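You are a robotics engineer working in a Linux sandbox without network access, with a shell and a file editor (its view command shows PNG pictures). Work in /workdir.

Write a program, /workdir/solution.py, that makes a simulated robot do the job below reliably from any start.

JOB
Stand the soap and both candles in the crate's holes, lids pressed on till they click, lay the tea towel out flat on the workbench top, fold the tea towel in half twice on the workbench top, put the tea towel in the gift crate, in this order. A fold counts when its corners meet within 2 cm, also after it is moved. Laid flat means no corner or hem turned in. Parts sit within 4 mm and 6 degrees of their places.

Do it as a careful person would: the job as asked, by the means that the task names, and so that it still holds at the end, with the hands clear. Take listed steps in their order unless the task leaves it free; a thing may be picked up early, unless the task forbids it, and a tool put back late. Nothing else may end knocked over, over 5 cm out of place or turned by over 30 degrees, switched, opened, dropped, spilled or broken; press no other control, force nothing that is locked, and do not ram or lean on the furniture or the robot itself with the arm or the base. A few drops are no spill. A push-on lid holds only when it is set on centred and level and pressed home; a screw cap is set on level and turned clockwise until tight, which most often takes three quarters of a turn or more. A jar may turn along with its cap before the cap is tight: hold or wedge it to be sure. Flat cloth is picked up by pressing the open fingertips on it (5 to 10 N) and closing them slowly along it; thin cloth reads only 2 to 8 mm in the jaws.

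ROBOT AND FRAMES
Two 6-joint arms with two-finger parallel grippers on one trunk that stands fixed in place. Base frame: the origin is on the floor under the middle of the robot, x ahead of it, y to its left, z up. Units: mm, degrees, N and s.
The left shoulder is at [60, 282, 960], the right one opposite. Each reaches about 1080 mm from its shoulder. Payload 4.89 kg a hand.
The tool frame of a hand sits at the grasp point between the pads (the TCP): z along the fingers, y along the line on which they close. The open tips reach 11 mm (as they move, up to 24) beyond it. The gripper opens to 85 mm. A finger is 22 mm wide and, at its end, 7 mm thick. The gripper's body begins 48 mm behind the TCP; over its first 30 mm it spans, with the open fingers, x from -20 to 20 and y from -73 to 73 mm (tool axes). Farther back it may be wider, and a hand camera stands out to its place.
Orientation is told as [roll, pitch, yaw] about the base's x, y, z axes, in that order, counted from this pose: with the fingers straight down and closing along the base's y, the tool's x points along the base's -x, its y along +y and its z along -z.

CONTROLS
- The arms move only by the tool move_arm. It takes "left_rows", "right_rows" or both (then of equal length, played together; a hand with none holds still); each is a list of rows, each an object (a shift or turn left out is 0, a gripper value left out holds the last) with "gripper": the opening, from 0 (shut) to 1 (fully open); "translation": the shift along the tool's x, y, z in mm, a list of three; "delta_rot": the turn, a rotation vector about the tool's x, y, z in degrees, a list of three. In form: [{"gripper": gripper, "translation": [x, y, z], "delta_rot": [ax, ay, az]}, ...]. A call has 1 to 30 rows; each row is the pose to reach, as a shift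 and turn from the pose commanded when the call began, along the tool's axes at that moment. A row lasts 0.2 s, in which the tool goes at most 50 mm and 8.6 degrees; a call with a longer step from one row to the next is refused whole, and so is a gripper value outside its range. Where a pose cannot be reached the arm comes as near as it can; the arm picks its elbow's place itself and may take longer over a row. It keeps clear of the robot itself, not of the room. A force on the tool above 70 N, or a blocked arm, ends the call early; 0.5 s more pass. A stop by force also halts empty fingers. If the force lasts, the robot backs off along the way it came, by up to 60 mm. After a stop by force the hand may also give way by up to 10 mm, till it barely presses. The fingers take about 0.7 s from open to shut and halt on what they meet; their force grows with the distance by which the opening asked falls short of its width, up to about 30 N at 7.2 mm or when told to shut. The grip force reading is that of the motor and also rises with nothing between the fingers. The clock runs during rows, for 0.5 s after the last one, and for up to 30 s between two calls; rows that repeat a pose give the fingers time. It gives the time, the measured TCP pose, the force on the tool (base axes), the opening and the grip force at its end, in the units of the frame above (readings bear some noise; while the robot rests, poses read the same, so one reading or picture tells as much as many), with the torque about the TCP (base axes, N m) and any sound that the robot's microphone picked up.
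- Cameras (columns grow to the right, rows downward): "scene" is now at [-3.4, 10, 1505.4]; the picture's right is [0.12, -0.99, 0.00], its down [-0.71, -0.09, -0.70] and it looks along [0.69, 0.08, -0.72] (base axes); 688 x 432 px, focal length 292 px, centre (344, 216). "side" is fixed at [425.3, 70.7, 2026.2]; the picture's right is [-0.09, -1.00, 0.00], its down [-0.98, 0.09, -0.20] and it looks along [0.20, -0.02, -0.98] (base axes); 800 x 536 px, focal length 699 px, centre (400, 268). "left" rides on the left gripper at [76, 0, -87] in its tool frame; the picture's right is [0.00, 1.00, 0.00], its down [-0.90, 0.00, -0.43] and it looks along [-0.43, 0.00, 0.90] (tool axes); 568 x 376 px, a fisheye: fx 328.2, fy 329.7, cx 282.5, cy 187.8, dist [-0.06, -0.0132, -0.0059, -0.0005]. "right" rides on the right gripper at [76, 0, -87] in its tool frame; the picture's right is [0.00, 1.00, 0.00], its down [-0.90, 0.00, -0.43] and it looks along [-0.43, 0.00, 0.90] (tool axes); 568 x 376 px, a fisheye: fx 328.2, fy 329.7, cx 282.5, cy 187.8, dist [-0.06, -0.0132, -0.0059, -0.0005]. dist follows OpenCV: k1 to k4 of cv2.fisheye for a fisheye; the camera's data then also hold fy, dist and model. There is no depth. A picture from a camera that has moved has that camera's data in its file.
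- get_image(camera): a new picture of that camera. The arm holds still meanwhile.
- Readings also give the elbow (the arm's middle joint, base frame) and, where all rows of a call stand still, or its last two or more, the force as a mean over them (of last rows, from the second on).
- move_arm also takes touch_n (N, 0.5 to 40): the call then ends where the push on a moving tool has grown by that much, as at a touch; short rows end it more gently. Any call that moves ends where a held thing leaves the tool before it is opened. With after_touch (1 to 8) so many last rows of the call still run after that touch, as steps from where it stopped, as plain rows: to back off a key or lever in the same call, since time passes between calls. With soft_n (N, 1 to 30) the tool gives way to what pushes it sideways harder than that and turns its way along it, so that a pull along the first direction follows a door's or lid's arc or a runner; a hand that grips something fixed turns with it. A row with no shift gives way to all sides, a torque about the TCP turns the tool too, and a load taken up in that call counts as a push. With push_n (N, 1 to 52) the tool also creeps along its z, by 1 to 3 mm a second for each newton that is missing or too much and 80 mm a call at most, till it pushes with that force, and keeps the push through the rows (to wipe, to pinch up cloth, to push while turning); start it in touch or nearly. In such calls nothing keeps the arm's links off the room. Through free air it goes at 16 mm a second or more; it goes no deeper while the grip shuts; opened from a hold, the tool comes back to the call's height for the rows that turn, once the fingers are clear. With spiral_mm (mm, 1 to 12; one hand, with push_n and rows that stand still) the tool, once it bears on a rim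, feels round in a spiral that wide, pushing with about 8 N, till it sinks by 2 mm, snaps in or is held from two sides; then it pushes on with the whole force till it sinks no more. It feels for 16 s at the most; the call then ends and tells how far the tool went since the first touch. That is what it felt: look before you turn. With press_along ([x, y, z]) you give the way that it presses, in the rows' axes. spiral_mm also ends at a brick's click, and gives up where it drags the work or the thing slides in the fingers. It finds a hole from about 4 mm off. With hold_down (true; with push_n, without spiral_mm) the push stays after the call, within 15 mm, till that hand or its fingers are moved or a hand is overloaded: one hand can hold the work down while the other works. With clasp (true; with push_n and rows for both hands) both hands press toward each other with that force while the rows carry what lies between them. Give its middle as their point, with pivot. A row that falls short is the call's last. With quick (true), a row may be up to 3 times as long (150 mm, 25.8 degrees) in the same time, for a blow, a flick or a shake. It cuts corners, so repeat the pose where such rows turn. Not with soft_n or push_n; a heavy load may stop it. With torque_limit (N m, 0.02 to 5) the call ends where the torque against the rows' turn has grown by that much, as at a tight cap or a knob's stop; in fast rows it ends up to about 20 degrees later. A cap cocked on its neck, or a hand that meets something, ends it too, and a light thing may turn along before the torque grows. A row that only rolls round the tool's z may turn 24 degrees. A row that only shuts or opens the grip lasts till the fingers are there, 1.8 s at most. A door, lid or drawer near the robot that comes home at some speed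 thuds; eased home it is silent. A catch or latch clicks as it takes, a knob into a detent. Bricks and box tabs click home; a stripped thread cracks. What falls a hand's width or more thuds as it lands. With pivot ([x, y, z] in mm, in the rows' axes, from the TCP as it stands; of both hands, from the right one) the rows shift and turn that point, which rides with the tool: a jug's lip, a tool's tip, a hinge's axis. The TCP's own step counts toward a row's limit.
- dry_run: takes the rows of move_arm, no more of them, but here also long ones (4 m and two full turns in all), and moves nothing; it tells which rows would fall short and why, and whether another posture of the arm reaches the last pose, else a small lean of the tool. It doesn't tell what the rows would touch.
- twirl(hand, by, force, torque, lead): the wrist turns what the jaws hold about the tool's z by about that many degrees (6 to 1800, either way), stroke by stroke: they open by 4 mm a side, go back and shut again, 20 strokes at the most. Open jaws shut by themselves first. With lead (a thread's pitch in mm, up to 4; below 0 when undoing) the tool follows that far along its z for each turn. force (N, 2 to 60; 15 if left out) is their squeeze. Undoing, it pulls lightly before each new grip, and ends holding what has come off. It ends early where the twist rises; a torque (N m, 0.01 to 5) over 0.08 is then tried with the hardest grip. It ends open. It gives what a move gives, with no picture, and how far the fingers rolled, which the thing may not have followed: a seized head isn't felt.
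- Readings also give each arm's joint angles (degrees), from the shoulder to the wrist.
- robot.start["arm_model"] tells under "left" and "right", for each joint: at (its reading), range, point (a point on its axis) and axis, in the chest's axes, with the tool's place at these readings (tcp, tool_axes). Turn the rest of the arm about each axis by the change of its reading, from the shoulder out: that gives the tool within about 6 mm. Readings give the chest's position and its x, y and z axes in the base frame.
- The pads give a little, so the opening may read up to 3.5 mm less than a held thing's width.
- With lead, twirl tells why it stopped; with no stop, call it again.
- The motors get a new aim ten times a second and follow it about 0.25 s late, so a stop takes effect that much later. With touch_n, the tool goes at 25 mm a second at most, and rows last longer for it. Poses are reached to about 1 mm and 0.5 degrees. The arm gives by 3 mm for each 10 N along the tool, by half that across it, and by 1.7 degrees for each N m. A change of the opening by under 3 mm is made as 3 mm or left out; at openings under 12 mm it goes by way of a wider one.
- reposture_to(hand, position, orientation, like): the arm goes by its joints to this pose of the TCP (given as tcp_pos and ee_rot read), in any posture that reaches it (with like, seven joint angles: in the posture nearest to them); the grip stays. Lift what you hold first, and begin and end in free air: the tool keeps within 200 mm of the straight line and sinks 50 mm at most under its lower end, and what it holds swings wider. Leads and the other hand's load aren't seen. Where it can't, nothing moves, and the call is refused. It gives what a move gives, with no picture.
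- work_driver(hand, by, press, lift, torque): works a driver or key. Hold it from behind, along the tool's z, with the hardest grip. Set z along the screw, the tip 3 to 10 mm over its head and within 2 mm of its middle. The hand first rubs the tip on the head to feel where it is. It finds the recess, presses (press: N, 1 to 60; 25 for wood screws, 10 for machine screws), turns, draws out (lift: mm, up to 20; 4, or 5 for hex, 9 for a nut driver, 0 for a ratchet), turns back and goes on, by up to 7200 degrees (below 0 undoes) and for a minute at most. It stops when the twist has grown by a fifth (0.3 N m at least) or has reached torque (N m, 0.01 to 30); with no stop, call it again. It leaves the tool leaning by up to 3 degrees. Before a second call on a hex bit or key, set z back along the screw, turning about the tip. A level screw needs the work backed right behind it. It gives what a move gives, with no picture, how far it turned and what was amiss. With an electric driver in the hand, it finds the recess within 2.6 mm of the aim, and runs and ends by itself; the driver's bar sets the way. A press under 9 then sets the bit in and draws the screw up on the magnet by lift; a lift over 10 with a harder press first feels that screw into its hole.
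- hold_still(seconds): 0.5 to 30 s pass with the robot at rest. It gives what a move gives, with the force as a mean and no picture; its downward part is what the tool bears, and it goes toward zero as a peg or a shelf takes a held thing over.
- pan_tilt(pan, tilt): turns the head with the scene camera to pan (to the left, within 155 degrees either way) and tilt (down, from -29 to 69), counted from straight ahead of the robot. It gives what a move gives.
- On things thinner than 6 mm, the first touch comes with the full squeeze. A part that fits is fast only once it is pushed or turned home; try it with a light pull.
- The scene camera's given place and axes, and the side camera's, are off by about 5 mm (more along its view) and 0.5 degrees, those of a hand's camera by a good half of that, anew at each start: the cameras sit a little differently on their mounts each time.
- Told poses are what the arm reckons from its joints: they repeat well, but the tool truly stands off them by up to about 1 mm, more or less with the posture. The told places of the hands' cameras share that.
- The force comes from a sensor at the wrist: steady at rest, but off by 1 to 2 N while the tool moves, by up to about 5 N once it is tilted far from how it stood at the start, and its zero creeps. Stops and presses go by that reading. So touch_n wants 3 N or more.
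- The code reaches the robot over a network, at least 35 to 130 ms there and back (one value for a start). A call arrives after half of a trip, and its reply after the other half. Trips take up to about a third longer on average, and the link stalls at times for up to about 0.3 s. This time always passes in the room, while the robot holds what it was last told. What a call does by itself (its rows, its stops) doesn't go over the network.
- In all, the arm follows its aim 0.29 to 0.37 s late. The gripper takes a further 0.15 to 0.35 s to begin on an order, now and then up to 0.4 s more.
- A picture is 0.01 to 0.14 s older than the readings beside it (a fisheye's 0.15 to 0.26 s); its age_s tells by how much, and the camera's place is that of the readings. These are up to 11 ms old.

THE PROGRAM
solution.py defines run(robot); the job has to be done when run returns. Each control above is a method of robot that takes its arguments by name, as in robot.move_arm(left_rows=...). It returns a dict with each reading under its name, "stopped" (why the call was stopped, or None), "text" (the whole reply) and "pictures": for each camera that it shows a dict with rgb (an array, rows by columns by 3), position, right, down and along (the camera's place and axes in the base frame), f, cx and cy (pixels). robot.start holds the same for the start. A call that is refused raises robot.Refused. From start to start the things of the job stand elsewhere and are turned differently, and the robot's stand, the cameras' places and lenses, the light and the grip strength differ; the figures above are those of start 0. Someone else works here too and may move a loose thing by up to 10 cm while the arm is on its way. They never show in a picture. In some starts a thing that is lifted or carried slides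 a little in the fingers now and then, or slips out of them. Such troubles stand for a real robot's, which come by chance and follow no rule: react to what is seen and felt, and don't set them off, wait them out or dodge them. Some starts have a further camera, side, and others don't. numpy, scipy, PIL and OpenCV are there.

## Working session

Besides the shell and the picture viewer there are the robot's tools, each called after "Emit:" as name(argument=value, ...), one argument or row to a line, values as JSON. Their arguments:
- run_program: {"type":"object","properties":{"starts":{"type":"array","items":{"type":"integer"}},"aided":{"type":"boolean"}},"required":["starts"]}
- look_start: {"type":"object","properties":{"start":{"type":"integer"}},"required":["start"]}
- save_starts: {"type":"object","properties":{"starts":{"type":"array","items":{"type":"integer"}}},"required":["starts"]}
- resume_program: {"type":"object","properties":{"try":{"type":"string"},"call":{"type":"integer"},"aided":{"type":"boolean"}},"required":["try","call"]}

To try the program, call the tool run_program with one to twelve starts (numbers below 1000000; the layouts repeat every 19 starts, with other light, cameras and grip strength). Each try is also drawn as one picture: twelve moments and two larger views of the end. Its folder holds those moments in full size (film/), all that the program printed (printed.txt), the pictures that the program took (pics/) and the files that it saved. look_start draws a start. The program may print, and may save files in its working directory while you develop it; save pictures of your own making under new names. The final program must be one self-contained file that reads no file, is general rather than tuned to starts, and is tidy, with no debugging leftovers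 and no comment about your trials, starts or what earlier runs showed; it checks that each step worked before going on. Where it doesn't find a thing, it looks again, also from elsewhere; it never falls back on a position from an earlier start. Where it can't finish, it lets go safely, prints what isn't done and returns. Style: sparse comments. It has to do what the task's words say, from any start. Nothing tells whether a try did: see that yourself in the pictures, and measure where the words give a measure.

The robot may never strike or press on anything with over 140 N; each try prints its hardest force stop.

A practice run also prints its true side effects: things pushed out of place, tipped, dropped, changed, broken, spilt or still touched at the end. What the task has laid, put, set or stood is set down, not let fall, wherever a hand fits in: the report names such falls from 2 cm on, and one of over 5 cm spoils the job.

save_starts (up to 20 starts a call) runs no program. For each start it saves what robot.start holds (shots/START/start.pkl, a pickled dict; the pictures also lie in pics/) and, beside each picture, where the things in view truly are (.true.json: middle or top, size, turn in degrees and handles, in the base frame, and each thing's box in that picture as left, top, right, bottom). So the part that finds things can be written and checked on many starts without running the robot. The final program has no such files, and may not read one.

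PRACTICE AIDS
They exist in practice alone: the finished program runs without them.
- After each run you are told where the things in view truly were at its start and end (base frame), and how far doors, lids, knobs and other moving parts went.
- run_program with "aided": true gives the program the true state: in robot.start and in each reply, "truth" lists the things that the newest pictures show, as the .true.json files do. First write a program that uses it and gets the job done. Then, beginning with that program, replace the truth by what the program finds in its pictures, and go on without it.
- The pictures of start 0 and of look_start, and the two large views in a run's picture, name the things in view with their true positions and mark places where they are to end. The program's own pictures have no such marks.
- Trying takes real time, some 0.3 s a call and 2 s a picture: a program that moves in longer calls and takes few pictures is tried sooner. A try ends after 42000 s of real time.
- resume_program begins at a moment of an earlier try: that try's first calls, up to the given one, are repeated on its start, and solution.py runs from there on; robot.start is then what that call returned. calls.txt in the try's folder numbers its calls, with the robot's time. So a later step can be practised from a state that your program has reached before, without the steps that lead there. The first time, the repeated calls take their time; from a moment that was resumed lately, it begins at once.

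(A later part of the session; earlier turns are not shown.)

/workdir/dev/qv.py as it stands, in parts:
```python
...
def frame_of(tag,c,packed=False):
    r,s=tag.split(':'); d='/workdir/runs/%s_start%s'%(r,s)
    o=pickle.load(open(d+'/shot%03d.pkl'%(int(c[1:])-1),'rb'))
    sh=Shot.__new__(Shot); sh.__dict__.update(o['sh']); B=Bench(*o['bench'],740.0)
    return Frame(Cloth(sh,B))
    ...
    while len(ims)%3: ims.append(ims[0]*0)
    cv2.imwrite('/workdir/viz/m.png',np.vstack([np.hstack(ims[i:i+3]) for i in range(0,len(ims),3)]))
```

Emit:
run_program(
  starts=[140,141,142,143,144,145,146,147,148,149,150,151],
)

```text
start 140: the program ran to its end; ended at 3675 s after 1427 calls; force stops 0; side effects: none; picture: runs/073_start140/film.png
truly, at the start (base frame, mm): green potted candle middle [622.0, 48.0, 770.0], turned 88.0 degrees; green potted candle middle [628.0, 232.0, 770.0], turned 88.0 degrees; purple soap bar middle [652.0, 139.0, 770.0], turned 96.0 degrees; wooden candle lid middle [719.0, 67.0, 756.0], turned 88.0 degrees; wooden candle lid middle [725.0, 207.0, 756.0], turned 88.0 degrees; tea towel middle [622.0, -367.0, 764.0], its own corners [[595.0, -389.0, 741.0], [739.0, -345.0, 741.0], [620.0, -302.0, 776.0], [466.0, -385.0, 741.0]], 18% lying open; workbench top top [648.0, 60.0, 740.0], turned -90.0 degrees; gift crate top [672.0, 138.0, 746.0], turned 88.0 degrees; candle pyramid leaflet middle [851.0, 280.0, 991.0], turned -90.0 degrees; ribbon rack leaflet middle [851.0, -160.0, 991.0], turned -90.0 degrees; gift crate middle [637.0, 140.0, 756.0], turned 88.0 degrees
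truly, at the end (base frame, mm): green potted candle middle [526.0, 40.0, 770.0], turned 89.0 degrees; green potted candle middle [529.0, 234.0, 770.0], turned 89.0 degrees; purple soap bar middle [528.0, 138.0, 770.0], turned 89.0 degrees; wooden candle lid middle [526.0, 40.0, 798.0], turned 90.0 degrees; wooden candle lid middle [529.0, 235.0, 798.0], turned 90.0 degrees; tea towel middle [646.0, -134.0, 745.0], its own corners [[722.0, -237.0, 749.0], [736.0, -237.0, 741.0], [723.0, -243.0, 743.0], [719.0, -243.0, 741.0]], 25% lying open; workbench top top [648.0, 60.0, 740.0], turned -90.0 degrees; gift crate top [673.0, 137.0, 746.0], turned 89.0 degrees
Not done: fold the towel again
Not done: put the towel in the crate

start 141: the program ran to its end; ended at 1893 s after 713 calls; force stops 0; side effects: none; picture: runs/073_start141/film.png
truly, at the start (base frame, mm): green potted candle middle [639.0, 136.0, 770.0], turned 31.0 degrees; green potted candle middle [797.0, 230.0, 770.0], turned 31.0 degrees; purple soap bar middle [732.0, 160.0, 770.0], turned 39.0 degrees; wooden candle lid middle [708.0, 64.0, 756.0], turned 31.0 degrees; wooden candle lid middle [828.0, 136.0, 756.0], turned 31.0 degrees; tea towel middle [735.0, -319.0, 765.0], its own corners [[729.0, -353.0, 741.0], [817.0, -234.0, 741.0], [690.0, -274.0, 768.0], [614.0, -427.0, 741.0]], 19% lying open; workbench top top [748.0, 110.0, 740.0], turned -90.0 degrees; gift crate top [742.0, 143.0, 746.0], turned 31.0 degrees; gift crate middle [724.0, 173.0, 756.0], turned 31.0 degrees; candle pyramid leaflet middle [951.0, 330.0, 991.0], turned -90.0 degrees; ribbon rack leaflet middle [951.0, -110.0, 991.0], turned -90.0 degrees
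truly, at the end (base frame, mm): green potted candle middle [583.0, 220.0, 770.0], turned 30.0 degrees; green potted candle middle [750.0, 320.0, 770.0], turned 32.0 degrees; purple soap bar middle [666.0, 270.0, 770.0], turned 31.0 degrees; wooden candle lid middle [583.0, 220.0, 797.0], turned 31.0 degrees; wooden candle lid middle [750.0, 320.0, 797.0], turned 31.0 degrees; tea towel middle [745.0, 146.0, 750.0], its own corners [[799.0, 269.0, 754.0], [791.0, 275.0, 756.0], [802.0, 268.0, 749.0], [802.0, 270.0, 747.0]], 27% lying open; workbench top top [748.0, 110.0, 740.0], turned -90.0 degrees; gift crate top [741.0, 145.0, 746.0], turned 31.0 degrees

start 142: the program ran to its end; ended at 1000 s after 411 calls; force stops 0; side effects: none; picture: runs/073_start142/film.png
truly, at the start (base frame, mm): green potted candle middle [597.0, 252.0, 770.0], turned -5.0 degrees; green potted candle middle [780.0, 235.0, 770.0], turned -5.0 degrees; purple soap bar middle [686.0, 217.0, 770.0], turned 3.0 degrees; wooden candle lid middle [610.0, 153.0, 756.0], turned -5.0 degrees; wooden candle lid middle [749.0, 141.0, 756.0], turned -5.0 degrees; tea towel middle [668.0, -346.0, 764.0], its own corners [[649.0, -375.0, 741.0], [758.0, -276.0, 741.0], [639.0, -283.0, 761.0], [532.0, -430.0, 741.0]], 18% lying open; workbench top top [698.0, 110.0, 740.0], turned -90.0 degrees; gift crate top [684.0, 197.0, 746.0], turned -5.0 degrees; ribbon rack leaflet middle [901.0, -110.0, 991.0], turned -90.0 degrees; gift crate middle [687.0, 232.0, 756.0], turned -5.0 degrees; candle pyramid leaflet middle [901.0, 330.0, 991.0], turned -90.0 degrees
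truly, at the end (base frame, mm): green potted candle middle [596.0, 347.0, 770.0], turned -4.0 degrees; green potted candle middle [790.0, 332.0, 770.0], turned -4.0 degrees; purple soap bar middle [693.0, 340.0, 770.0], turned -4.0 degrees; wooden candle lid middle [596.0, 347.0, 797.0], turned -5.0 degrees; wooden candle lid middle [790.0, 332.0, 797.0], turned -4.0 degrees; tea towel middle [683.0, 185.0, 749.0], its own corners [[568.0, 118.0, 747.0], [562.0, 127.0, 747.0], [564.0, 129.0, 755.0], [563.0, 118.0, 754.0]], 27% lying open; workbench top top [698.0, 110.0, 740.0], turned -90.0 degrees; gift crate top [682.0, 195.0, 746.0], turned -4.0 degrees

start 143: the program ran to its end; ended at 1035 s after 412 calls; force stops 0; side effects: none; picture: runs/073_start143/film.png
truly, at the start (base frame, mm): green potted candle middle [617.0, 412.0, 770.0], turned -90.0 degrees; green potted candle middle [617.0, 228.0, 770.0], turned -90.0 degrees; purple soap bar middle [590.0, 320.0, 770.0], turned -82.0 degrees; wooden candle lid middle [520.0, 390.0, 756.0], turned -90.0 degrees; wooden candle lid middle [520.0, 250.0, 756.0], turned -90.0 degrees; tea towel middle [657.0, -373.0, 764.0], its own corners [[639.0, -407.0, 741.0], [755.0, -323.0, 741.0], [637.0, -308.0, 762.0], [513.0, -433.0, 741.0]], 18% lying open; workbench top top [648.0, 110.0, 740.0], turned -90.0 degrees; gift crate top [570.0, 320.0, 746.0], turned -90.0 degrees; ribbon rack leaflet middle [851.0, -110.0, 991.0], turned -90.0 degrees; gift crate middle [605.0, 320.0, 756.0], turned -90.0 degrees; candle pyramid leaflet middle [851.0, 330.0, 991.0], turned -90.0 degrees; yellow baby t-shirt middle [678.0, 600.0, 763.0], its own corners (two of the hem, then the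 upper outer ends) [[734.0, 551.0, 775.0], [582.0, 550.0, 742.0], [664.0, 696.0, 741.0], [753.0, 568.0, 767.0]], the middle of its top edge [745.0, 555.0, 742.0], 25% lying open
truly, at the end (base frame, mm): green potted candle middle [715.0, 416.0, 770.0], turned -90.0 degrees; green potted candle middle [716.0, 222.0, 770.0], turned -90.0 degrees; purple soap bar middle [715.0, 319.0, 770.0], turned -90.0 degrees; wooden candle lid middle [715.0, 416.0, 797.0], turned -89.0 degrees; wooden candle lid middle [716.0, 222.0, 797.0], turned -89.0 degrees; tea towel middle [574.0, 319.0, 750.0], its own corners [[500.0, 426.0, 747.0], [497.0, 432.0, 748.0], [483.0, 427.0, 747.0], [513.0, 416.0, 763.0]], 26% lying open; workbench top top [648.0, 110.0, 740.0], turned -90.0 degrees; gift crate top [570.0, 320.0, 746.0], turned -90.0 degrees; gift crate middle [605.0, 320.0, 756.0], turned -90.0 degrees

start 144: the program ran to its end; ended at 845 s after 344 calls; force stops 0; side effects: none; picture: runs/073_start144/film.png
truly, at the start (base frame, mm): green potted candle middle [662.0, 321.0, 770.0], turned 78.0 degrees; green potted candle middle [701.0, 501.0, 770.0], turned 78.0 degrees; purple soap bar middle [708.0, 406.0, 770.0], turned 86.0 degrees; wooden candle lid middle [761.0, 322.0, 756.0], turned 78.0 degrees; wooden candle lid middle [791.0, 459.0, 756.0], turned 78.0 degrees; tea towel middle [721.0, -302.0, 763.0], its own corners [[704.0, -325.0, 741.0], [829.0, -252.0, 741.0], [686.0, -243.0, 775.0], [571.0, -351.0, 741.0]], 19% lying open; workbench top top [698.0, 210.0, 740.0], turned -90.0 degrees; gift crate top [727.0, 401.0, 746.0], turned 78.0 degrees; candle pyramid leaflet middle [901.0, 430.0, 991.0], turned -90.0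 degrees; gift crate middle [693.0, 409.0, 756.0], turned 78.0 degrees; yellow baby t-shirt middle [728.0, 700.0, 763.0], its own corners (two of the hem, then the upper outer ends) [[784.0, 651.0, 775.0], [632.0, 650.0, 742.0], [714.0, 796.0, 741.0], [803.0, 668.0, 767.0]], the middle of its top edge [795.0, 655.0, 742.0], 25% lying open; ribbon rack leaflet middle [901.0, -10.0, 991.0], turned -90.0 degrees
truly, at the end (base frame, mm): green potted candle middle [564.0, 339.0, 770.0], turned 78.0 degrees; green potted candle middle [606.0, 529.0, 770.0], turned 78.0 degrees; purple soap bar middle [584.0, 433.0, 770.0], turned 77.0 degrees; wooden candle lid middle [564.0, 339.0, 797.0], turned 77.0 degrees; wooden candle lid middle [606.0, 529.0, 797.0], turned 77.0 degrees; tea towel middle [726.0, 402.0, 750.0], its own corners [[679.0, 523.0, 747.0], [674.0, 524.0, 760.0], [673.0, 525.0, 762.0], [670.0, 521.0, 761.0]], 26% lying open; workbench top top [698.0, 210.0, 740.0], turned -90.0 degrees; gift crate top [726.0, 402.0, 746.0], turned 77.0 degrees; gift crate middle [692.0, 409.0, 756.0], turned 77.0 degrees; paint bottle middle [522.0, -536.0, 739.0], turned -163.0 degrees

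start 145: the program ran to its end; ended at 1102 s after 441 calls; force stops 0; side effects: none; picture: runs/073_start145/film.png
truly, at the start (base frame, mm): green potted candle middle [636.0, 80.0, 770.0], turned 101.0 degrees; green potted candle middle [600.0, 261.0, 770.0], turned 101.0 degrees; purple soap bar middle [645.0, 176.0, 770.0], turned 109.0 degrees; wooden candle lid middle [727.0, 121.0, 756.0], turned 101.0 degrees; wooden candle lid middle [700.0, 258.0, 756.0], turned 101.0 degrees; tea towel middle [651.0, -380.0, 763.0], its own corners [[629.0, -407.0, 741.0], [754.0, -332.0, 741.0], [630.0, -317.0, 773.0], [497.0, -425.0, 741.0]], 18% lying open; workbench top top [648.0, 110.0, 740.0], turned -90.0 degrees; gift crate top [664.0, 180.0, 746.0], turned 101.0 degrees; candle pyramid leaflet middle [851.0, 330.0, 991.0], turned -90.0 degrees; ribbon rack leaflet middle [851.0, -110.0, 991.0], turned -90.0 degrees; gift crate middle [630.0, 173.0, 756.0], turned 101.0 degrees; yellow baby t-shirt middle [678.0, 600.0, 763.0], its own corners (two of the hem, then the upper outer ends) [[734.0, 551.0, 775.0], [582.0, 550.0, 742.0], [664.0, 696.0, 741.0], [753.0, 568.0, 767.0]], the middle of its top edge [745.0, 555.0, 742.0], 25% lying open
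truly, at the end (base frame, mm): green potted candle middle [542.0, 61.0, 770.0], turned 100.0 degrees; green potted candle middle [509.0, 253.0, 770.0], turned 99.0 degrees; purple soap bar middle [525.0, 156.0, 770.0], turned 100.0 degrees; wooden candle lid middle [542.0, 61.0, 797.0], turned 100.0 degrees; wooden candle lid middle [509.0, 253.0, 797.0], turned 99.0 degrees; tea towel middle [667.0, 185.0, 750.0], its own corners [[579.0, 283.0, 753.0], [565.0, 278.0, 748.0], [573.0, 284.0, 748.0], [574.0, 276.0, 747.0]], 26% lying open; workbench top top [648.0, 110.0, 740.0], turned -90.0 degrees; gift crate top [669.0, 181.0, 746.0], turned 100.0 degrees

start 146: the program ran to its end; ended at 3637 s after 1426 calls; force stops 0; side effects: none; picture: runs/073_start146/film.png
truly, at the start (base frame, mm): green potted candle middle [668.0, 474.0, 770.0], turned -90.0 degrees; green potted candle middle [668.0, 290.0, 770.0], turned -90.0 degrees; purple soap bar middle [641.0, 382.0, 770.0], turned -82.0 degrees; wooden candle lid middle [571.0, 452.0, 756.0], turned -90.0 degrees; wooden candle lid middle [571.0, 312.0, 756.0], turned -90.0 degrees; tea towel middle [602.0, -181.0, 763.0], its own corners [[572.0, -201.0, 741.0], [717.0, -156.0, 741.0], [585.0, -120.0, 777.0], [432.0, -201.0, 741.0]], 19% lying open; workbench top top [648.0, 210.0, 740.0], turned -90.0 degrees; gift crate top [621.0, 382.0, 746.0], turned -90.0 degrees; candle pyramid leaflet middle [851.0, 430.0, 991.0], turned -90.0 degrees; ribbon rack leaflet middle [851.0, -10.0, 991.0], turned -90.0 degrees; gift crate middle [656.0, 382.0, 756.0], turned -90.0 degrees; yellow baby t-shirt middle [678.0, 700.0, 763.0], its own corners (two of the hem, then the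 upper outer ends) [[734.0, 651.0, 775.0], [582.0, 650.0, 742.0], [664.0, 796.0, 741.0], [753.0, 668.0, 767.0]], the middle of its top edge [745.0, 655.0, 742.0], 25% lying open
truly, at the end (base frame, mm): green potted candle middle [766.0, 479.0, 770.0], turned -91.0 degrees; green potted candle middle [766.0, 284.0, 770.0], turned -90.0 degrees; purple soap bar middle [766.0, 381.0, 770.0], turned -90.0 degrees; wooden candle lid middle [766.0, 479.0, 798.0], turned -90.0 degrees; wooden candle lid middle [766.0, 284.0, 797.0], turned -89.0 degrees; tea towel middle [502.0, -38.0, 730.0], its own corners [[403.0, 196.0, 661.0], [397.0, -271.0, 661.0], [653.0, -273.0, 743.0], [650.0, 198.0, 741.0]], 79% lying open; workbench top top [648.0, 210.0, 740.0], turned -90.0 degrees; gift crate top [620.0, 381.0, 746.0], turned -90.0 degrees; paint bottle middle [472.0, -536.0, 739.0], turned -163.0 degrees
Not done: lay the towel out flat
Not done: fold the towel once
Not done: fold the towel again
Not done: put the towel in the crate

start 147: the program ran to its end; ended at 3774 s after 1389 calls; force stops 0; side effects: none; picture: runs/073_start147/film.png
truly, at the start (base frame, mm): green potted candle middle [626.0, 171.0, 770.0], turned 86.0 degrees; green potted candle middle [638.0, 355.0, 770.0], turned 86.0 degrees; purple soap bar middle [659.0, 261.0, 770.0], turned 94.0 degrees; wooden candle lid middle [724.0, 186.0, 756.0], turned 86.0 degrees; wooden candle lid middle [734.0, 326.0, 756.0], turned 86.0 degrees; tea towel middle [684.0, -299.0, 765.0], its own corners [[678.0, -331.0, 741.0], [769.0, -223.0, 741.0], [653.0, -237.0, 763.0], [548.0, -382.0, 741.0]], 18% lying open; workbench top top [647.0, 160.0, 740.0], turned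 -90.0 degrees; gift crate top [679.0, 260.0, 746.0], turned 86.0 degrees; candle pyramid leaflet middle [851.0, 380.0, 991.0], turned -90.0 degrees; ribbon rack leaflet middle [851.0, -60.0, 991.0], turned -90.0 degrees; yellow baby t-shirt middle [678.0, 650.0, 763.0], its own corners (two of the hem, then the upper outer ends) [[734.0, 602.0, 775.0], [582.0, 600.0, 742.0], [664.0, 746.0, 741.0], [753.0, 619.0, 767.0]], the middle of its top edge [744.0, 605.0, 742.0], 25% lying open; gift crate middle [644.0, 262.0, 756.0], turned 86.0 degrees
truly, at the end (base frame, mm): green potted candle middle [526.0, 170.0, 770.0], turned 101.0 degrees; green potted candle middle [534.0, 365.0, 770.0], turned 89.0 degrees; purple soap bar middle [530.0, 268.0, 770.0], turned 88.0 degrees; wooden candle lid middle [526.0, 170.0, 797.0], turned 87.0 degrees; wooden candle lid middle [534.0, 365.0, 797.0], turned 86.0 degrees; tea towel middle [504.0, -93.0, 732.0], its own corners [[402.0, -320.0, 662.0], [413.0, 141.0, 680.0], [657.0, 108.0, 745.0], [653.0, -324.0, 741.0]], 75% lying open; workbench top top [647.0, 160.0, 740.0], turned -90.0 degrees; gift crate top [675.0, 262.0, 746.0], turned 88.0 degrees
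Not done: lay the towel out flat
Not done: fold the towel once
Not done: fold the towel again
Not done: put the towel in the crate

start 148: the program ran to its end; ended at 1739 s after 674 calls; force stops 0; side effects: none; picture: runs/073_start148/film.png
truly, at the start (base frame, mm): green potted candle middle [782.0, 248.0, 770.0], turned 171.0 degrees; green potted candle middle [600.0, 277.0, 770.0], turned 171.0 degrees; purple soap bar middle [695.0, 290.0, 770.0], turned 179.0 degrees; wooden candle lid middle [776.0, 348.0, 756.0], turned 171.0 degrees; wooden candle lid middle [637.0, 370.0, 756.0], turned 171.0 degrees; tea towel middle [668.0, -328.0, 765.0], its own corners [[655.0, -356.0, 741.0], [742.0, -240.0, 741.0], [620.0, -288.0, 781.0], [552.0, -434.0, 741.0]], 19% lying open; workbench top top [698.0, 110.0, 740.0], turned -90.0 degrees; gift crate top [699.0, 309.0, 746.0], turned 171.0 degrees; candle pyramid leaflet middle [901.0, 330.0, 991.0], turned -90.0 degrees; yellow baby t-shirt middle [728.0, 600.0, 763.0], its own corners (two of the hem, then the upper outer ends) [[784.0, 551.0, 775.0], [632.0, 550.0, 742.0], [714.0, 696.0, 741.0], [803.0, 568.0, 767.0]], the middle of its top edge [795.0, 555.0, 742.0], 25% lying open; gift crate middle [693.0, 275.0, 756.0], turned 171.0 degrees; ribbon rack leaflet middle [901.0, -110.0, 991.0], turned -90.0 degrees
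truly, at the end (base frame, mm): green potted candle middle [769.0, 146.0, 770.0], turned 170.0 degrees; green potted candle middle [577.0, 179.0, 770.0], turned 170.0 degrees; purple soap bar middle [673.0, 162.0, 770.0], turned 170.0 degrees; wooden candle lid middle [769.0, 146.0, 797.0], turned 170.0 degrees; wooden candle lid middle [577.0, 179.0, 797.0], turned 170.0 degrees; tea towel middle [698.0, 312.0, 750.0], its own corners [[821.0, 370.0, 747.0], [820.0, 370.0, 749.0], [825.0, 356.0, 747.0], [824.0, 359.0, 747.0]], 26% lying open; workbench top top [698.0, 110.0, 740.0], turned -90.0 degrees; gift crate top [697.0, 307.0, 746.0], turned 170.0 degrees

start 149: the program ran to its end; ended at 1097 s after 410 calls; force stops 0; side effects: none; picture: runs/073_start149/film.png
truly, at the start (base frame, mm): green potted candle middle [767.0, 412.0, 770.0], turned -90.0 degrees; green potted candle middle [767.0, 228.0, 770.0], turned -90.0 degrees; purple soap bar middle [740.0, 320.0, 770.0], turned -82.0 degrees; wooden candle lid middle [670.0, 390.0, 756.0], turned -90.0 degrees; wooden candle lid middle [670.0, 250.0, 756.0], turned -90.0 degrees; tea towel middle [819.0, -371.0, 763.0], its own corners [[801.0, -395.0, 741.0], [916.0, -301.0, 741.0], [780.0, -312.0, 772.0], [704.0, -458.0, 741.0]], 18% lying open; workbench top top [798.0, 110.0, 740.0], turned -90.0 degrees; gift crate top [720.0, 320.0, 746.0], turned -90.0 degrees; gift crate middle [755.0, 320.0, 756.0], turned -90.0 degrees; yellow baby t-shirt middle [828.0, 600.0, 763.0], its own corners (two of the hem, then the upper outer ends) [[884.0, 551.0, 775.0], [732.0, 550.0, 742.0], [814.0, 696.0, 741.0], [903.0, 568.0, 767.0]], the middle of its top edge [895.0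, 555.0, 742.0], 25% lying open
truly, at the end (base frame, mm): green potted candle middle [866.0, 417.0, 770.0], turned -90.0 degrees; green potted candle middle [867.0, 222.0, 770.0], turned -90.0 degrees; purple soap bar middle [866.0, 320.0, 770.0], turned -90.0 degrees; wooden candle lid middle [866.0, 417.0, 797.0], turned -90.0 degrees; wooden candle lid middle [867.0, 222.0, 797.0], turned -90.0 degrees; tea towel middle [712.0, 319.0, 749.0], its own corners [[639.0, 428.0, 747.0], [669.0, 417.0, 747.0], [648.0, 433.0, 768.0], [633.0, 433.0, 763.0]], 26% lying open; workbench top top [798.0, 110.0, 740.0], turned -90.0 degrees; gift crate top [720.0, 320.0, 746.0], turned -90.0 degrees; gift crate middle [755.0, 320.0, 756.0], turned -90.0 degrees

start 150: the program ran to its end; ended at 976 s after 393 calls; force stops 0; side effects: none; picture: runs/073_start150/film.png
truly, at the start (base frame, mm): green potted candle middle [629.0, 197.0, 770.0], turned -48.0 degrees; green potted candle middle [753.0, 60.0, 770.0], turned -48.0 degrees; purple soap bar middle [671.0, 111.0, 770.0], turned -40.0 degrees; wooden candle lid middle [572.0, 116.0, 756.0], turned -48.0 degrees; wooden candle lid middle [666.0, 12.0, 756.0], turned -48.0 degrees; tea towel middle [715.0, -431.0, 765.0], its own corners [[697.0, -460.0, 741.0], [823.0, -387.0, 741.0], [679.0, -371.0, 772.0], [578.0, -487.0, 741.0]], 17% lying open; workbench top top [698.0, 60.0, 740.0], turned -90.0 degrees; gift crate top [656.0, 97.0, 746.0], turned -48.0 degrees; candle pyramid leaflet middle [901.0, 280.0, 991.0], turned -90.0 degrees; gift crate middle [682.0, 121.0, 756.0], turned -48.0 degrees; ribbon rack leaflet middle [901.0, -160.0, 991.0], turned -90.0 degrees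; yellow baby t-shirt middle [728.0, 550.0, 763.0], its own corners (two of the hem, then the upper outer ends) [[784.0, 501.0, 775.0], [632.0, 500.0, 742.0], [714.0, 646.0, 741.0], [803.0, 518.0, 767.0]], the middle of its top edge [795.0, 505.0, 742.0], 25% lying open
truly, at the end (base frame, mm): green potted candle middle [698.0, 263.0, 770.0], turned -47.0 degrees; green potted candle middle [828.0, 120.0, 770.0], turned -48.0 degrees; purple soap bar middle [762.0, 192.0, 770.0], turned -48.0 degrees; wooden candle lid middle [698.0, 263.0, 797.0], turned -47.0 degrees; wooden candle lid middle [828.0, 120.0, 797.0], turned -47.0 degrees; tea towel middle [649.0, 89.0, 750.0], its own corners [[519.0, 120.0, 752.0], [515.0, 117.0, 750.0], [517.0, 118.0, 748.0], [523.0, 125.0, 747.0]], 26% lying open; workbench top top [698.0, 60.0, 740.0], turned -90.0 degrees; gift crate top [655.0, 94.0, 746.0], turned -48.0 degrees

start 151: the program ran to its end; ended at 905 s after 357 calls; force stops 0; side effects: none; picture: runs/073_start151/film.png
truly, at the start (base frame, mm): green potted candle middle [490.0, 226.0, 770.0], turned 4.0 degrees; green potted candle middle [674.0, 239.0, 770.0], turned 4.0 degrees; purple soap bar middle [584.0, 206.0, 770.0], turned 12.0 degrees; wooden candle lid middle [519.0, 131.0, 756.0], turned 4.0 degrees; wooden candle lid middle [659.0, 141.0, 756.0], turned 4.0 degrees; tea towel middle [714.0, -427.0, 764.0], its own corners [[699.0, -454.0, 741.0], [810.0, -360.0, 741.0], [671.0, -374.0, 777.0], [566.0, -495.0, 741.0]], 19% lying open; workbench top top [648.0, 60.0, 740.0], turned -90.0 degrees; gift crate top [586.0, 186.0, 746.0], turned 4.0 degrees; ribbon rack leaflet middle [851.0, -160.0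, 991.0], turned -90.0 degrees; candle pyramid leaflet middle [851.0, 280.0, 991.0], turned -90.0 degrees; gift crate middle [583.0, 221.0, 756.0], turned 4.0 degrees; yellow baby t-shirt middle [678.0, 550.0, 763.0], its own corners (two of the hem, then the upper outer ends) [[734.0, 501.0, 775.0], [582.0, 500.0, 742.0], [664.0, 646.0, 741.0], [753.0, 518.0, 767.0]], the middle of its top edge [745.0, 505.0, 742.0], 25% lying open
truly, at the end (base frame, mm): green potted candle middle [480.0, 324.0, 770.0], turned 6.0 degrees; green potted candle middle [673.0, 340.0, 770.0], turned 5.0 degrees; purple soap bar middle [576.0, 333.0, 770.0], turned 5.0 degrees; wooden candle lid middle [480.0, 324.0, 797.0], turned 5.0 degrees; wooden candle lid middle [673.0, 340.0, 797.0], turned 6.0 degrees; tea towel middle [591.0, 182.0, 750.0], its own corners [[487.0, 104.0, 752.0], [489.0, 94.0, 750.0], [486.0, 96.0, 749.0], [482.0, 103.0, 747.0]], 26% lying open; workbench top top [648.0, 60.0, 740.0], turned -90.0 degrees; gift crate top [588.0, 187.0, 746.0], turned 5.0 degrees; gift crate middle [585.0, 221.0, 756.0], turned 5.0 degrees
```

```bash
cd /workdir; ls runs/073_start143 runs/073_start143/film; ls runs/073_start143/pics | tail -20; ls runs/073_start146/pics | wc -l; tail -60 runs/073_start143/calls.txt | cut -c1-200
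```

```text
runs/073_start143:
calls.txt
film
film.png
pics
printed.txt
solution.py

runs/073_start143/film:
00_0s.png
01_35s.png
02_81s.png
03_122s.png
04_171s.png
05_290s.png
06_390s.png
07_553s.png
08_649s.png
09_745s.png
10_928s.png
11_1035s.png
416_right.json
416_right.png
426_right.json
426_right.png
434_right.json
434_right.png
437_left.json
437_left.png
441_left.json
441_left.png
442_right.json
442_right.png
452_scene.json
452_scene.png
460_left.json
460_left.png
462_left.json
462_left.png
465_left.json
465_left.png
458
353 879.5 s move_arm
354 881.0 s move_arm
355 884.5 s move_arm
356 887.0 s move_arm
357 892.1 s move_arm
358 895.2 s move_arm
359 900.2 s move_arm
360 903.8 s move_arm
361 908.0 s move_arm
362 908.0 s get_image
363 910.8 s move_arm
364 910.9 s get_image
365 912.7 s move_arm
366 914.5 s move_arm
367 921.2 s move_arm
368 928.0 s move_arm
369 930.4 s move_arm
370 931.7 s move_arm
371 932.7 s move_arm
372 939.1 s move_arm
373 939.1 s get_image
374 943.0 s move_arm
375 944.5 s move_arm
376 946.3 s move_arm
377 950.4 s move_arm
378 951.8 s move_arm
379 955.0 s move_arm
380 957.5 s move_arm
381 957.6 s get_image
382 960.0 s move_arm
383 963.0 s move_arm
384 963.1 s get_image
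385 965.1 s move_arm
386 966.1 s move_arm
387 969.9 s move_arm
388 970.0 s get_image
389 970.2 s get_image
390 976.1 s move_arm
391 978.2 s move_arm
392 980.2 s move_arm
393 982.6 s move_arm
394 989.2 s move_arm
395 991.0 s move_arm
396 995.0 s move_arm
397 997.1 s hold_still
398 997.1 s get_image
399 1004.4 s move_arm
400 1006.7 s move_arm
401 1012.8 s move_arm
402 1015.6 s move_arm
403 1019.0 s move_arm
404 1022.4 s move_arm
405 1026.8 s move_arm
406 1026.8 s get_image
407 1029.0 s move_arm
408 1029.1 s get_image
409 1030.2 s move_arm
410 1032.4 s move_arm
411 1032.5 s get_image
412 1034.5 s move_arm
```

```bash
cd /workdir; cat src/g_towel.py
```

```text
# ---------------------------------------------------------------- handling the towel

class ClothHands:
    """Pinches up the towel, carries it and sets it down."""

    def __init__(self, arms, packer):
        self.arms, self.packer, self.bench = arms, packer, arms.bench
        self.held = {}

    def left_end(self):
        return min(self.packer.crate.rim()[0][:, 1].min(), self.bench.right + 700)

    def cloth_in(self, shot):
        if shot is None:
            return None
        rim = self.packer.crate.box((0, 0), (160, 160), 0).rim(40)[0]
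        shot.hide([at(xy, z) for xy in rim for z in (BENCH_TOP, Crate.RIM + 5)])
        for part in self.packer.packed():
            shot.hide(part.hull())
        cloth = Cloth(shot, self.bench)
        return cloth if cloth.found else None

    def see(self, hand, xy, away, yaw=0.0, spread=45):
        return self.cloth_in(self.arms.look(hand, at(xy, self.bench.top), away, yaw, spread, gap=0.0))

    def survey(self, *views):
        """Looks over the free part of the bench, and from other places if the towel is not seen."""
        front, right = self.bench.front, self.bench.right
        for hand, x, y, away in (*views, ("right", 176, self.left_end() - right - 290, 560), ("right", 176, 220, 480),
                                 ("left", 176, 480, 520)):
            self.packer.park(OTHER[hand])
            cloth = self.see(hand, (front + x, right + y), away, spread=15)
            if cloth:
                TW(self.arms, "survey", hand)
                return cloth
        raise Trouble("the towel was not found")

    def check_holds(self):
        if any(self.arms.gap(hand) < 1.0 for hand in self.held):
            raise Trouble("the towel slipped out")

    def gather(self, hands, force):
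        """Presses the open fingertips on the cloth and slowly shuts them."""
        arms = self.arms
        for _ in range(6):
            arms.call("move_arm", **{hand + "_rows": [{}] * 5 for hand in hands}, push_n=force)
            shares = [*np.linspace(1, 0, 2 + int(max(map(arms.gap, hands)) / 7))[1:], 0, 0]
            if not arms.fingers({hand: [share * arms.gap(hand) for share in shares] for hand in hands}, push_n=force):
                return
            LOG("cut", [arms.gap(hand) for hand in hands], arms.state["stopped"][:60])
        raise Trouble("the fingers did not get along the towel")

    def pinch_pose(self, hand, pinches, widest):
        """The most upright pose that pinches a corner with both fingertips on the bench, its opening and its turn."""
        options = []
        for k, (xy, way, width) in enumerate(pinches):
            askew = range(-widest, widest + 1, 15) if k == len(pinches) - 1 else (0,)
            for turn, flip, pitch in itertools.product(askew, (0, 180), (0, 10, -10, 20, -20, 30, -30, 40, -40)):
                r = tool(bearing(way) + turn + flip, pitch)
                options.append((50 * k + abs(turn) + 0.2 * flip + 0.7 * abs(pitch),
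                                tips_on(at(xy, self.bench.top + 3), r, width), r, width, turn + flip))
        costs, p, r, widths, turns = map(np.array, zip(*sorted(options, key=lambda option: option[0])))
        room = np.minimum(*(self.arms.room(hand, p + lift * UP, r, self.arms.pose(OTHER[hand])) for lift in (-6, 60)))
        for k in np.flatnonzero(room > 12)[:6]:
            if self.arms.route({hand: (p[k] + 60 * UP, r[k])}) is not None:
                return p[k], r[k], widths[k], turns[k]
        return None

    def look_closer(self, hand, corner):
        """The corner as the hand sees it from right above; the same one, if that is no news."""
        cloth = self.cloth_in(self.arms.shot(hand))
        if cloth is None:
            return corner
        seen = cloth.corner_near(corner.tip, 25)
        LOG("take", hand, corner.tip - [self.bench.front, self.bench.right], corner.true, seen.true, seen.tip - corner.tip)
        if dist(seen.tip, corner.tip) > 30:
            raise Trouble("the towel is not where it was")
        if not seen.true or seen.inward @ corner.inward < 0.5:
            return corner
        return corner if corner.true and dist(seen.tip, corner.tip) < 3 and seen.edge @ corner.edge > 0.98 else seen

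    def take(self, hand, corner, widest=45, top_layer=False):
        """Pinches up a corner, or with a lighter touch only its top layer; tells whether there is room for that."""
        arms, force = self.arms, 4 if top_layer else 7
        for attempt in range(4):
            pose = self.pinch_pose(hand, corner.pinches(top_layer), widest)
            if pose is None:
                LOG("no pose", corner.tip - [self.bench.front, self.bench.right], corner.inward)
                return False
            p, r, width, turn = pose
            arms.travel({hand: (p + 60 * UP, r, width)}, settle=3)
            aimed, corner = corner, self.look_closer(hand, corner)
            if corner is not aimed and attempt < 2:
                continue
            arms.move({hand: (p + 6 * UP, r)}, step=15)
            self.gather([hand], force)
            LOG("pinched", hand, width, turn, round(angle_between(r, stood_up(r))), arms.gap(hand))
            if arms.gap(hand) >= 1.0:
                self.held[hand] = turn
                return True
            arms.rise(hand, 50)
            force += 1.5
        raise Trouble("the towel could not be pinched")

    def touch_poses(self, strokes):
        """For each hand the most upright turn in which its shut fingers can wipe from one point to another."""
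        options = sorted((abs(pitch) + abs(roll) + 0.05 * abs(yaw), yaw, pitch, roll) for yaw in range(-90, 91, 30)
                         for pitch in (0, 10, 20, 30) for roll in (0, -15, 15, -30, 30))
        r = np.array([tool(0, pitch, roll) @ turned(UP, -yaw) for _, yaw, pitch, roll in options])
        for inward in (0, 30, 60):
            paths = {hand: np.array([[tips_on(at(xy - [0, SIDE[hand] * inward], self.bench.top + z), each, 0.0) for each in r]
                                     for xy, z in ((start, 50), (start, 0), (end, 0), (end, 50))])
                     for hand, (start, end) in strokes.items()}
            fitting = {hand: np.flatnonzero(np.min([self.arms.room(hand, p, r) for p in path], axis=0) > 10)[:25]
                       for hand, path in paths.items()}
            for picks in sorted(itertools.product(*fitting.values()), key=sum):
                steps = [{hand: (paths[hand][i, k], r[k], 0.0) for hand, k in zip(strokes, picks)} for i in range(4)]
                if min(map(self.arms.clearance, steps)) > 10:
                    return steps
        raise Trouble("there is no room to smooth the towel")

    def wipe(self, strokes, force=5.0):
        """Sets the fingertips on the cloth and draws it along."""
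        arms = self.arms
        above, start, end, _ = self.touch_poses(strokes)
        arms.travel(above, settle=2)
        arms.move({hand: (p + 5 * UP, r) for hand, (p, r, _) in start.items()}, step=15)
        arms.fingers({hand: [0.0] * 5 for hand in strokes}, push_n=force)
        rows = arms.plan([{hand: (arms.pos(hand) + end[hand][0] - start[hand][0], arms.rot(hand)) for hand in strokes}], 6)
        arms.play(rows + rows[-1:] * 2, push_n=force)
        LOG("wiped", [(arms.pos(h) - end[h][0]).round(1).tolist() for h in strokes], [arms.force(h).round().tolist() for h in strokes])
        arms.move({hand: (arms.pos(hand) + 45 * UP, arms.rot(hand)) for hand in strokes}, step=15)

    def overhangs(self, cloth):
        return (cloth.outline[:, 0] < self.bench.front + 8).sum() >= 30

    def draw_back(self, cloth, back, *views):
        """Draws a towel that hangs over the front by its back corners, till they are that far in; gives it as seen then."""
        front = self.bench.front
        for _ in range(3):
            if not self.overhangs(cloth) or cloth.outline[:, 0].max() > front + back + 8:
                break
            strokes = {}
            for hand in HANDS:
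                end = cloth.end_toward(heading(45 * SIDE[hand]))
                half = cloth.outline[SIDE[hand] * (cloth.outline[:, 1] - cloth.middle[1]) > 80]
                start = end.tip + 32 * end.inward
                strokes[hand] = start, start + [front + back - half[:, 0].max(initial=end.tip[0]), 4 * SIDE[hand]]
            LOG("draw back", *[np.array(s) - [self.bench.front, self.bench.right] for s in strokes.values()])
            if max(end[0] - start[0] for start, end in strokes.values()) < 5:
                break
            self.wipe(strokes)
            cloth = self.survey(*views)
        return cloth

    def grip(self, hand):
        return self.arms.pos(hand) + GRIP * self.arms.rot(hand)[:, 2]

    def holding(self, hand, point, inward, dip):
        """The pose that has the pinch at a point, with the held corner's cloth leading inward and dipping."""
        r = turned(at(normal(heading(inward)), 0), dip) @ tool(inward + self.held[hand])
        return np.asarray(point, float) - GRIP * r[:, 2], r

    def carry(self, waypoints, step=25.0, free_end=True, settle=0):
        arms = self.arms
        rows = arms.bend(arms.plan(waypoints, step, 7.0), free_end)
        if rows is None:
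            raise Trouble("there is no room to carry the towel")
        rows = arms.plan(rows, 1.5 * step, 8.0)
        stopped = arms.play(rows + rows[-1:] * settle)
        if stopped:
            raise Trouble(stopped)
        self.check_holds()

    def both(self, x, y, height, span):
        """Both pinches in a line, with its middle at y."""
        return {hand: self.holding(hand, [x, y + SIDE[hand] * span / 2, self.bench.top + height], -SIDE[hand] * 90, 10)
                for hand in HANDS}

    def shake(self, *swings):
        """Shakes the hanging towel, a few times out and back in each of these ways."""
        poses = {hand: self.arms.pose(hand) for hand in self.held}
        swings = [{hand: (p + swing, r) for hand, (p, r) in poses.items()} for swing in swings]
        rows = [row for swing in swings if self.arms.clearance(swing) > 8 for row in [swing, poses] * 3]
        LOG("shake", len(rows))
        self.arms.play(rows + [poses] * 5, quick=True)
        self.check_holds()

    def put_down(self, *hands):
        """Lowers what the hands hold onto the bench, well away from its front edge, and lets go."""
        arms, bench = self.arms, self.bench
        for hand in hands:
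            if arms.gap(hand) < 1.0 and hand in self.held:
                self.let_go(hand)
        hands = [hand for hand in hands if hand in self.held]
        if not hands:
            return
        grips = {hand: self.grip(hand) for hand in hands}
        if max(grip[2] for grip in grips.values()) > bench.top + 30:
            spots = {hand: [np.clip(grip[0], bench.front + 220, bench.front + 290),
                            np.clip(grip[1], bench.right + 100, self.left_end() - 50)] for hand, grip in grips.items()}
            for high in (True, False):
                with contextlib.suppress(Trouble):
                    self.carry([{hand: (at(spots[hand], z) - GRIP * r[:, 2], r) for hand in hands
                                 for z, r in [(grips[hand][2], arms.rot(hand)) if high else
                                              (bench.top + 20, stood_up(arms.rot(hand)))]}])
        self.let_go(*hands)

    def let_go(self, *hands):
        self.arms.fingers({hand: [15.0, 30.0, 45.0, 45.0] for hand in hands})
        for hand in hands:
            self.held.pop(hand, None)
            self.arms.rise(hand, 80, 20)


class Spreader(ClothHands):
    """Lays the towel out flat, to the right of the crate."""

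    doubled = None

    def take_any(self, cloth, attempt, folded):
        """Gets the right hand on a true corner, or else on some end; draws the heap out if it lies too near the side."""
        corners = sorted((c for c in cloth.corners if c.true), key=lambda c: 0.1 * c.tip[0] - c.run)
        if attempt % 3 < 2 and any(self.take("right", corner, 90, folded) for corner in corners[attempt % 3:] + corners[:1]):
            return True
        rim = cloth.outline[cloth.real][::30]
        spots = [cloth.rim_at(tip) for tip in rim[np.argsort(-rim @ heading(90 + 25 * (attempt % 3)))][:8]]
        if cloth.middle[1] > self.bench.right + 200:
            return any(self.take("right", spot, 90) for spot in spots)
        for hand, spot in ((hand, spot) for hand in ("right", "left") for spot in spots):
            self.packer.park(OTHER[hand])
            if self.take(hand, spot, 90):
                r = self.arms.rot(hand)
                self.carry([{hand: (at(xy, self.bench.top + z) - GRIP * r[:, 2], r)} for xy, z in (
                    (self.grip(hand), 25), ([self.bench.front + 220, self.bench.right + 430], 25))], 20)
                self.let_go(hand)
                break
        return False

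    def hang(self):
        """Hangs the towel from the right hand; gives how far it hangs down."""
        arms, bench = self.arms, self.bench
        arms.rise("right", 50, 20)
        top = np.array([bench.front + 175, bench.right + 330, bench.top + 570])
        half = at((self.grip("right") + top) / 2, bench.top + 240)
        self.carry([{"right": self.holding("right", point, 90, 40)} for point in (half, top)], 30)
        self.shake((-110, 0, 0), (0, -110, 0))
        for yaw, pitch in ((-88, 52), (-80, 52), (-88, 40), (-75, 40)):
            r = tool(yaw, pitch)
            p = at(top[:2] - 370 * heading(yaw), bench.top + 270) - r @ CAMERA_AT
            if arms.clearance({"left": (p, r)}) > 15 and arms.route({"left": (p, r)}) is not None:
                arms.travel({"left": (p, r, FULL_GAP)}, settle=4)
                end = hanging_end(arms.shot("left"), bench, top)
                TW(arms, "hang")
                LOG("end", None if end is None else end - [bench.front, bench.right, bench.top])
                self.packer.park("left")
                self.check_holds()
                if end is not None:
                    return top[2] - end[2]
        return TOWEL_LONG

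    def trail(self, length):
        """Skims the hanging towel's lowest corner over the bench till it comes to lie open; gives that corner."""
        bench = self.bench
        x, first, last = bench.front + 175, self.left_end() - 70, bench.right + 130
        for inward in (90, 55, 125):
            for legs in ((first, 60), (first, 30)), ((last + 85, -55), (last, -115)):
                self.carry([{"right": self.holding("right", [x, y, bench.top + length + up], inward, 40)}
                            for y, up in legs], 22, settle=4)
            TW(self.arms, "trail")
            cloth = self.see("left", (x, last + 150), 360)
            if cloth is None:
                raise Trouble("the towel's end was not found")
            end = cloth.end_toward(heading(90), 25)
            LOG("lowest", end.tip - [bench.front, bench.right], end.true, end.run)
            if end.true or inward == 125 or length < 420:
                return end
            self.packer.park("left")

    def take_diagonal(self):
        """From any hold of the right hand to a hand on each of two opposite corners."""
        for attempt in range(6):
            length = self.hang()
            hand = "left" if length > 490 else "right"
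            end = self.trail((length + 515) / 2 if hand == "left" else length)
            if hand == "right":
                self.packer.park("left")
                self.put_down("right")
            if not self.take(hand, end, 60, hand == "right" and attempt > 0 and end.run > 55):
                raise Trouble("there is no room to take the towel's end")
            if hand == "left":
                return
        raise Trouble("no corner of the towel was caught")

    def stretch(self):
        """Lifts both held corners and draws them apart till the cloth stays taut; gives the span."""
        arms, bench = self.arms, self.bench
        span = np.clip(dist(*map(self.grip, HANDS)), 370, 410) - 20
        for hand in HANDS:
            if arms.pos(hand)[2] < bench.top + 60:
                arms.rise(hand, 40, 20)
        self.carry([self.both(bench.front + 170, bench.right + 200 + span / 2, 350, span)], settle=2)
        way, last = unit(self.grip("left") - self.grip("right")), 0.0
        for _ in range(4):
            p, r = arms.pose("left")
            taut = arms.move({"left": (p + (615 - dist(*map(self.grip, HANDS))) * way, r)}, step=4, touch_n=5)
            span = dist(*map(self.grip, HANDS))
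            LOG("span", span, bool(taut), [arms.force(hand).round().tolist() for hand in HANDS], [arms.gap(h) for h in HANDS])
            if not taut:
                raise Trouble("the towel slipped out")
            arms.move({"left": (arms.pos("left") - 16 * way, r)})
            self.shake((0, 0, 70), (-115, 0, 0))
            if span < last + 8 or span > 520:
                break
            last = span
        return span

    def change_corner(self, span):
        """Lays the doubled towel down, and moves one hand on to the corner of its upper half."""
        front, y = self.bench.front, self.left_end() - 29 - max(span, 480) / 2
        self.carry([self.both(front + x, y + aside, height, span - 18)
                    for x, aside, height in ((50, 60, 320), (60, 40, 240), (160, 0, 150), (300, 0, 60))], 22, settle=2)
        cloth = self.cloth_in(self.arms.shot("scene"))
        TW(self.arms, "laid")
        if cloth is None or not cloth.real.any():
            raise Trouble("the towel's corners were not seen")
        tips = cloth.tips(y)
        if dist(*tips.values()) > 390:
            raise Trouble("the towel shows a long edge")
        hand = cloth.upper_tip(tips)
        self.put_down(hand)
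        cloth = self.see(hand, tips[hand] + [20, 0], 330)
        LOG("apex", hand, tips[hand] - [front, y])
        if cloth is None or not self.take(hand, cloth.corner_near(cloth.tips(y)[hand], 50)):
            raise Trouble("the towel's corner was not found")

    @staticmethod
    def long_edges(cloth):
        """The right and left corners of the long edges that lie open across the bench, at the front and at the back."""
        true = sorted((c for c in cloth.corners if c.run > 55), key=lambda c: c.tip[1])
        return {"front" if a.hem[0] > 0 else "back": (a, b) for a, b in itertools.combinations(true, 2)
                if 370 < dist(a.tip, b.tip) < TOWEL_LONG + 12 and cloth.area > 0.4 * TOWEL_LONG * TOWEL_SHORT
                and min(a.edge @ unit(b.tip - a.tip), b.edge @ unit(a.tip - b.tip), a.hem @ b.hem, unit(b.tip - a.tip)[1]) > 0.7}

    def take_long_edge(self, right, left):
        if max(right.tip[0], left.tip[0]) > self.bench.front + 290:
            spots = {hand: c.tip + 35 * c.edge + 100 * c.hem for hand, c in zip(HANDS, (left, right))}
            self.wipe({hand: (xy, xy - [75, 0]) for hand, xy in spots.items()})
            right, left = self.long_edges(self.survey()).get("back", (right, left))
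        if not (self.take("right", right, 15) and self.take("left", left, 15)):
            raise Trouble("there is no room to take the towel")

    def lay(self, span):
        """Skims the hanging towel toward the robot and lays it down; if it lies open, with the held edge over the front."""
        arms, front, y = self.arms, self.bench.front, self.left_end() - 300

        def draw(*points):
            self.carry([self.both(front + x, y, height, span - 9) for x, height in points], 18, settle=4)

        draw((345, 325), (345, 293))
        TW(arms, "before")
        draw((195, 245), (20, 50), (-36, 4))
        cloth = self.cloth_in(arms.shot("scene"))
        TW(arms, "midlay")
        if span < 412 or cloth is None or not cloth.reaches_back(front + 210, y, span - 20):
            draw((0, 40), (90, 25))
            self.doubled = "front"
        arms.fingers({hand: [15.0, 30.0, 45.0, 45.0, 45.0] for hand in HANDS})
        self.held.clear()
        self.carry([{hand: (arms.pos(hand) + [-20, 0, 70], arms.rot(hand)) for hand in HANDS}], 20)

    def turn_over(self, span):
        """Lays the hanging towel away from the robot, so that a corner that was tucked under stands up at the front."""
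        self.carry([self.both(self.bench.front + x, self.left_end() - 300, height, span - 9)
                    for x, height in ((30, 330), (40, 285), (170, 170), (315, 18))], 18, settle=4)
        self.let_go(*HANDS)
        self.doubled = "back"

    def brush(self, frame):
        """Flicks the turned-in corners outward with a fingertip just clear of the cloth, and presses them flat."""
        for k in frame.ears():
            hand, tip = "right" if k < 2 else "left", frame.corners[k]
            inward = unit(unit(frame.corners[k - 1] - tip) + unit(frame.corners[k - 3] - tip))
            self.packer.park(OTHER[hand])
            with contextlib.suppress(Trouble):
                above, *stroke, away = self.touch_poses({hand: (tip + (2 * frame.blunt[k] + 35) * inward, tip + 14 * inward)})
                self.arms.travel(above, settle=2)
                self.arms.move(*({hand: (step[hand][0] + 9 * UP, step[hand][1])} for step in stroke), step=8, settle=2)
                TW(self.arms, "brushed", hand)
                self.arms.press(hand, 5)
                self.arms.move(away, step=15)
        return Frame(self.survey()) if frame.ears() else frame

    def open_out(self, diagonal, over=False):
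        """From a hold of both hands, corner by corner till the towel can be laid open."""
        for _ in range(3):
            span = self.stretch()
            if span < 340:
                break
            if span < 490 and not diagonal:
                return self.turn_over(span) if over else self.lay(span)
            self.change_corner(min(span, 565))
            diagonal = False
        raise Trouble("the hands are not on a long edge")

    def spread(self, folded):
        """Works on the towel till it is seen to lie flat; gives its frame."""
        again = afresh = doubts = 0
        while self.arms.has_time():
            cloth, doubled, self.doubled = self.survey(), self.doubled, None
            try:
                frame = self.brush(Frame(self.draw_back(cloth, 345) if np.ptp(cloth.outline[:, 1]) > 340 else cloth))
                if frame.shows(FLAT):
                    doubts += 1
                    if not frame.ears() or doubts > 2:
                        return frame
                edges = self.long_edges(frame.cloth)
                sides = [side for side in ("front", "back") if side in edges and side != doubled]
                if sides and again < 3 + (doubled == "back"):
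                    over = "front" in sides and not doubled and bool(frame.ears() & {1, 2})
                    side, again = "front" if over else sides[again % len(sides)], again + 1
                    self.take_long_edge(*edges[side])
                    self.open_out(False, over)
                else:
                    afresh, again = afresh + 1, 0
                    if self.take_any(frame.cloth, afresh - 1, folded and afresh == 1):
                        self.take_diagonal()
                        self.open_out(True)
            except Trouble:
                TW(self.arms, "trouble")
                self.put_down(*self.held)
        raise Trouble("the towel could not be laid flat")
```

```bash
cd /workdir; cat > dev/pp.py <<'E'
import sys,glob,cv2,numpy as np
# pp.py run_start first last [cols] [scale] | run_start a,b,c
d='/workdir/runs/%s_start%s'%tuple(sys.argv[1].split(':'))
fs=sorted(glob.glob(d+'/pics/*.png'),key=lambda f:int(f.split('/')[-1].split('_')[0]))
n=lambda f:int(f.split('/')[-1].split('_')[0])
if ',' in sys.argv[2]: sel=[f for f in fs if str(n(f)) in sys.argv[2].split(',')]
else:
    a,b=map(int,sys.argv[2].split('-')); sel=[f for f in fs if a<=n(f)<=b]
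cols=int(sys.argv[3]); sc=float(sys.argv[4])
w,h=int(568*sc),int(376*sc)
W=np.zeros((h*((len(sel)+cols-1)//cols),w*cols,3),np.uint8)
for k,f in enumerate(sel):
    W[k//cols*h:k//cols*h+h,k%cols*w:k%cols*w+w]=cv2.resize(cv2.imread(f),(w,h),interpolation=cv2.INTER_AREA)
    cv2.putText(W,f.split('/')[-1][:-4],(k%cols*w+3,k//cols*h+14),0,0.45,(0,255,255),1)
cv2.imwrite(sys.argv[5] if len(sys.argv)>5 else '/workdir/viz/m.png',W)
E
python3 dev/pp.py 073:143 400-470 4 0.75; ls runs/073_start149/pics | tail -3;  python3 dev/pp.py 073:149 398-470 4 0.75 viz/m2.png
```

```text
460_left.png
463_left.json
463_left.png
```

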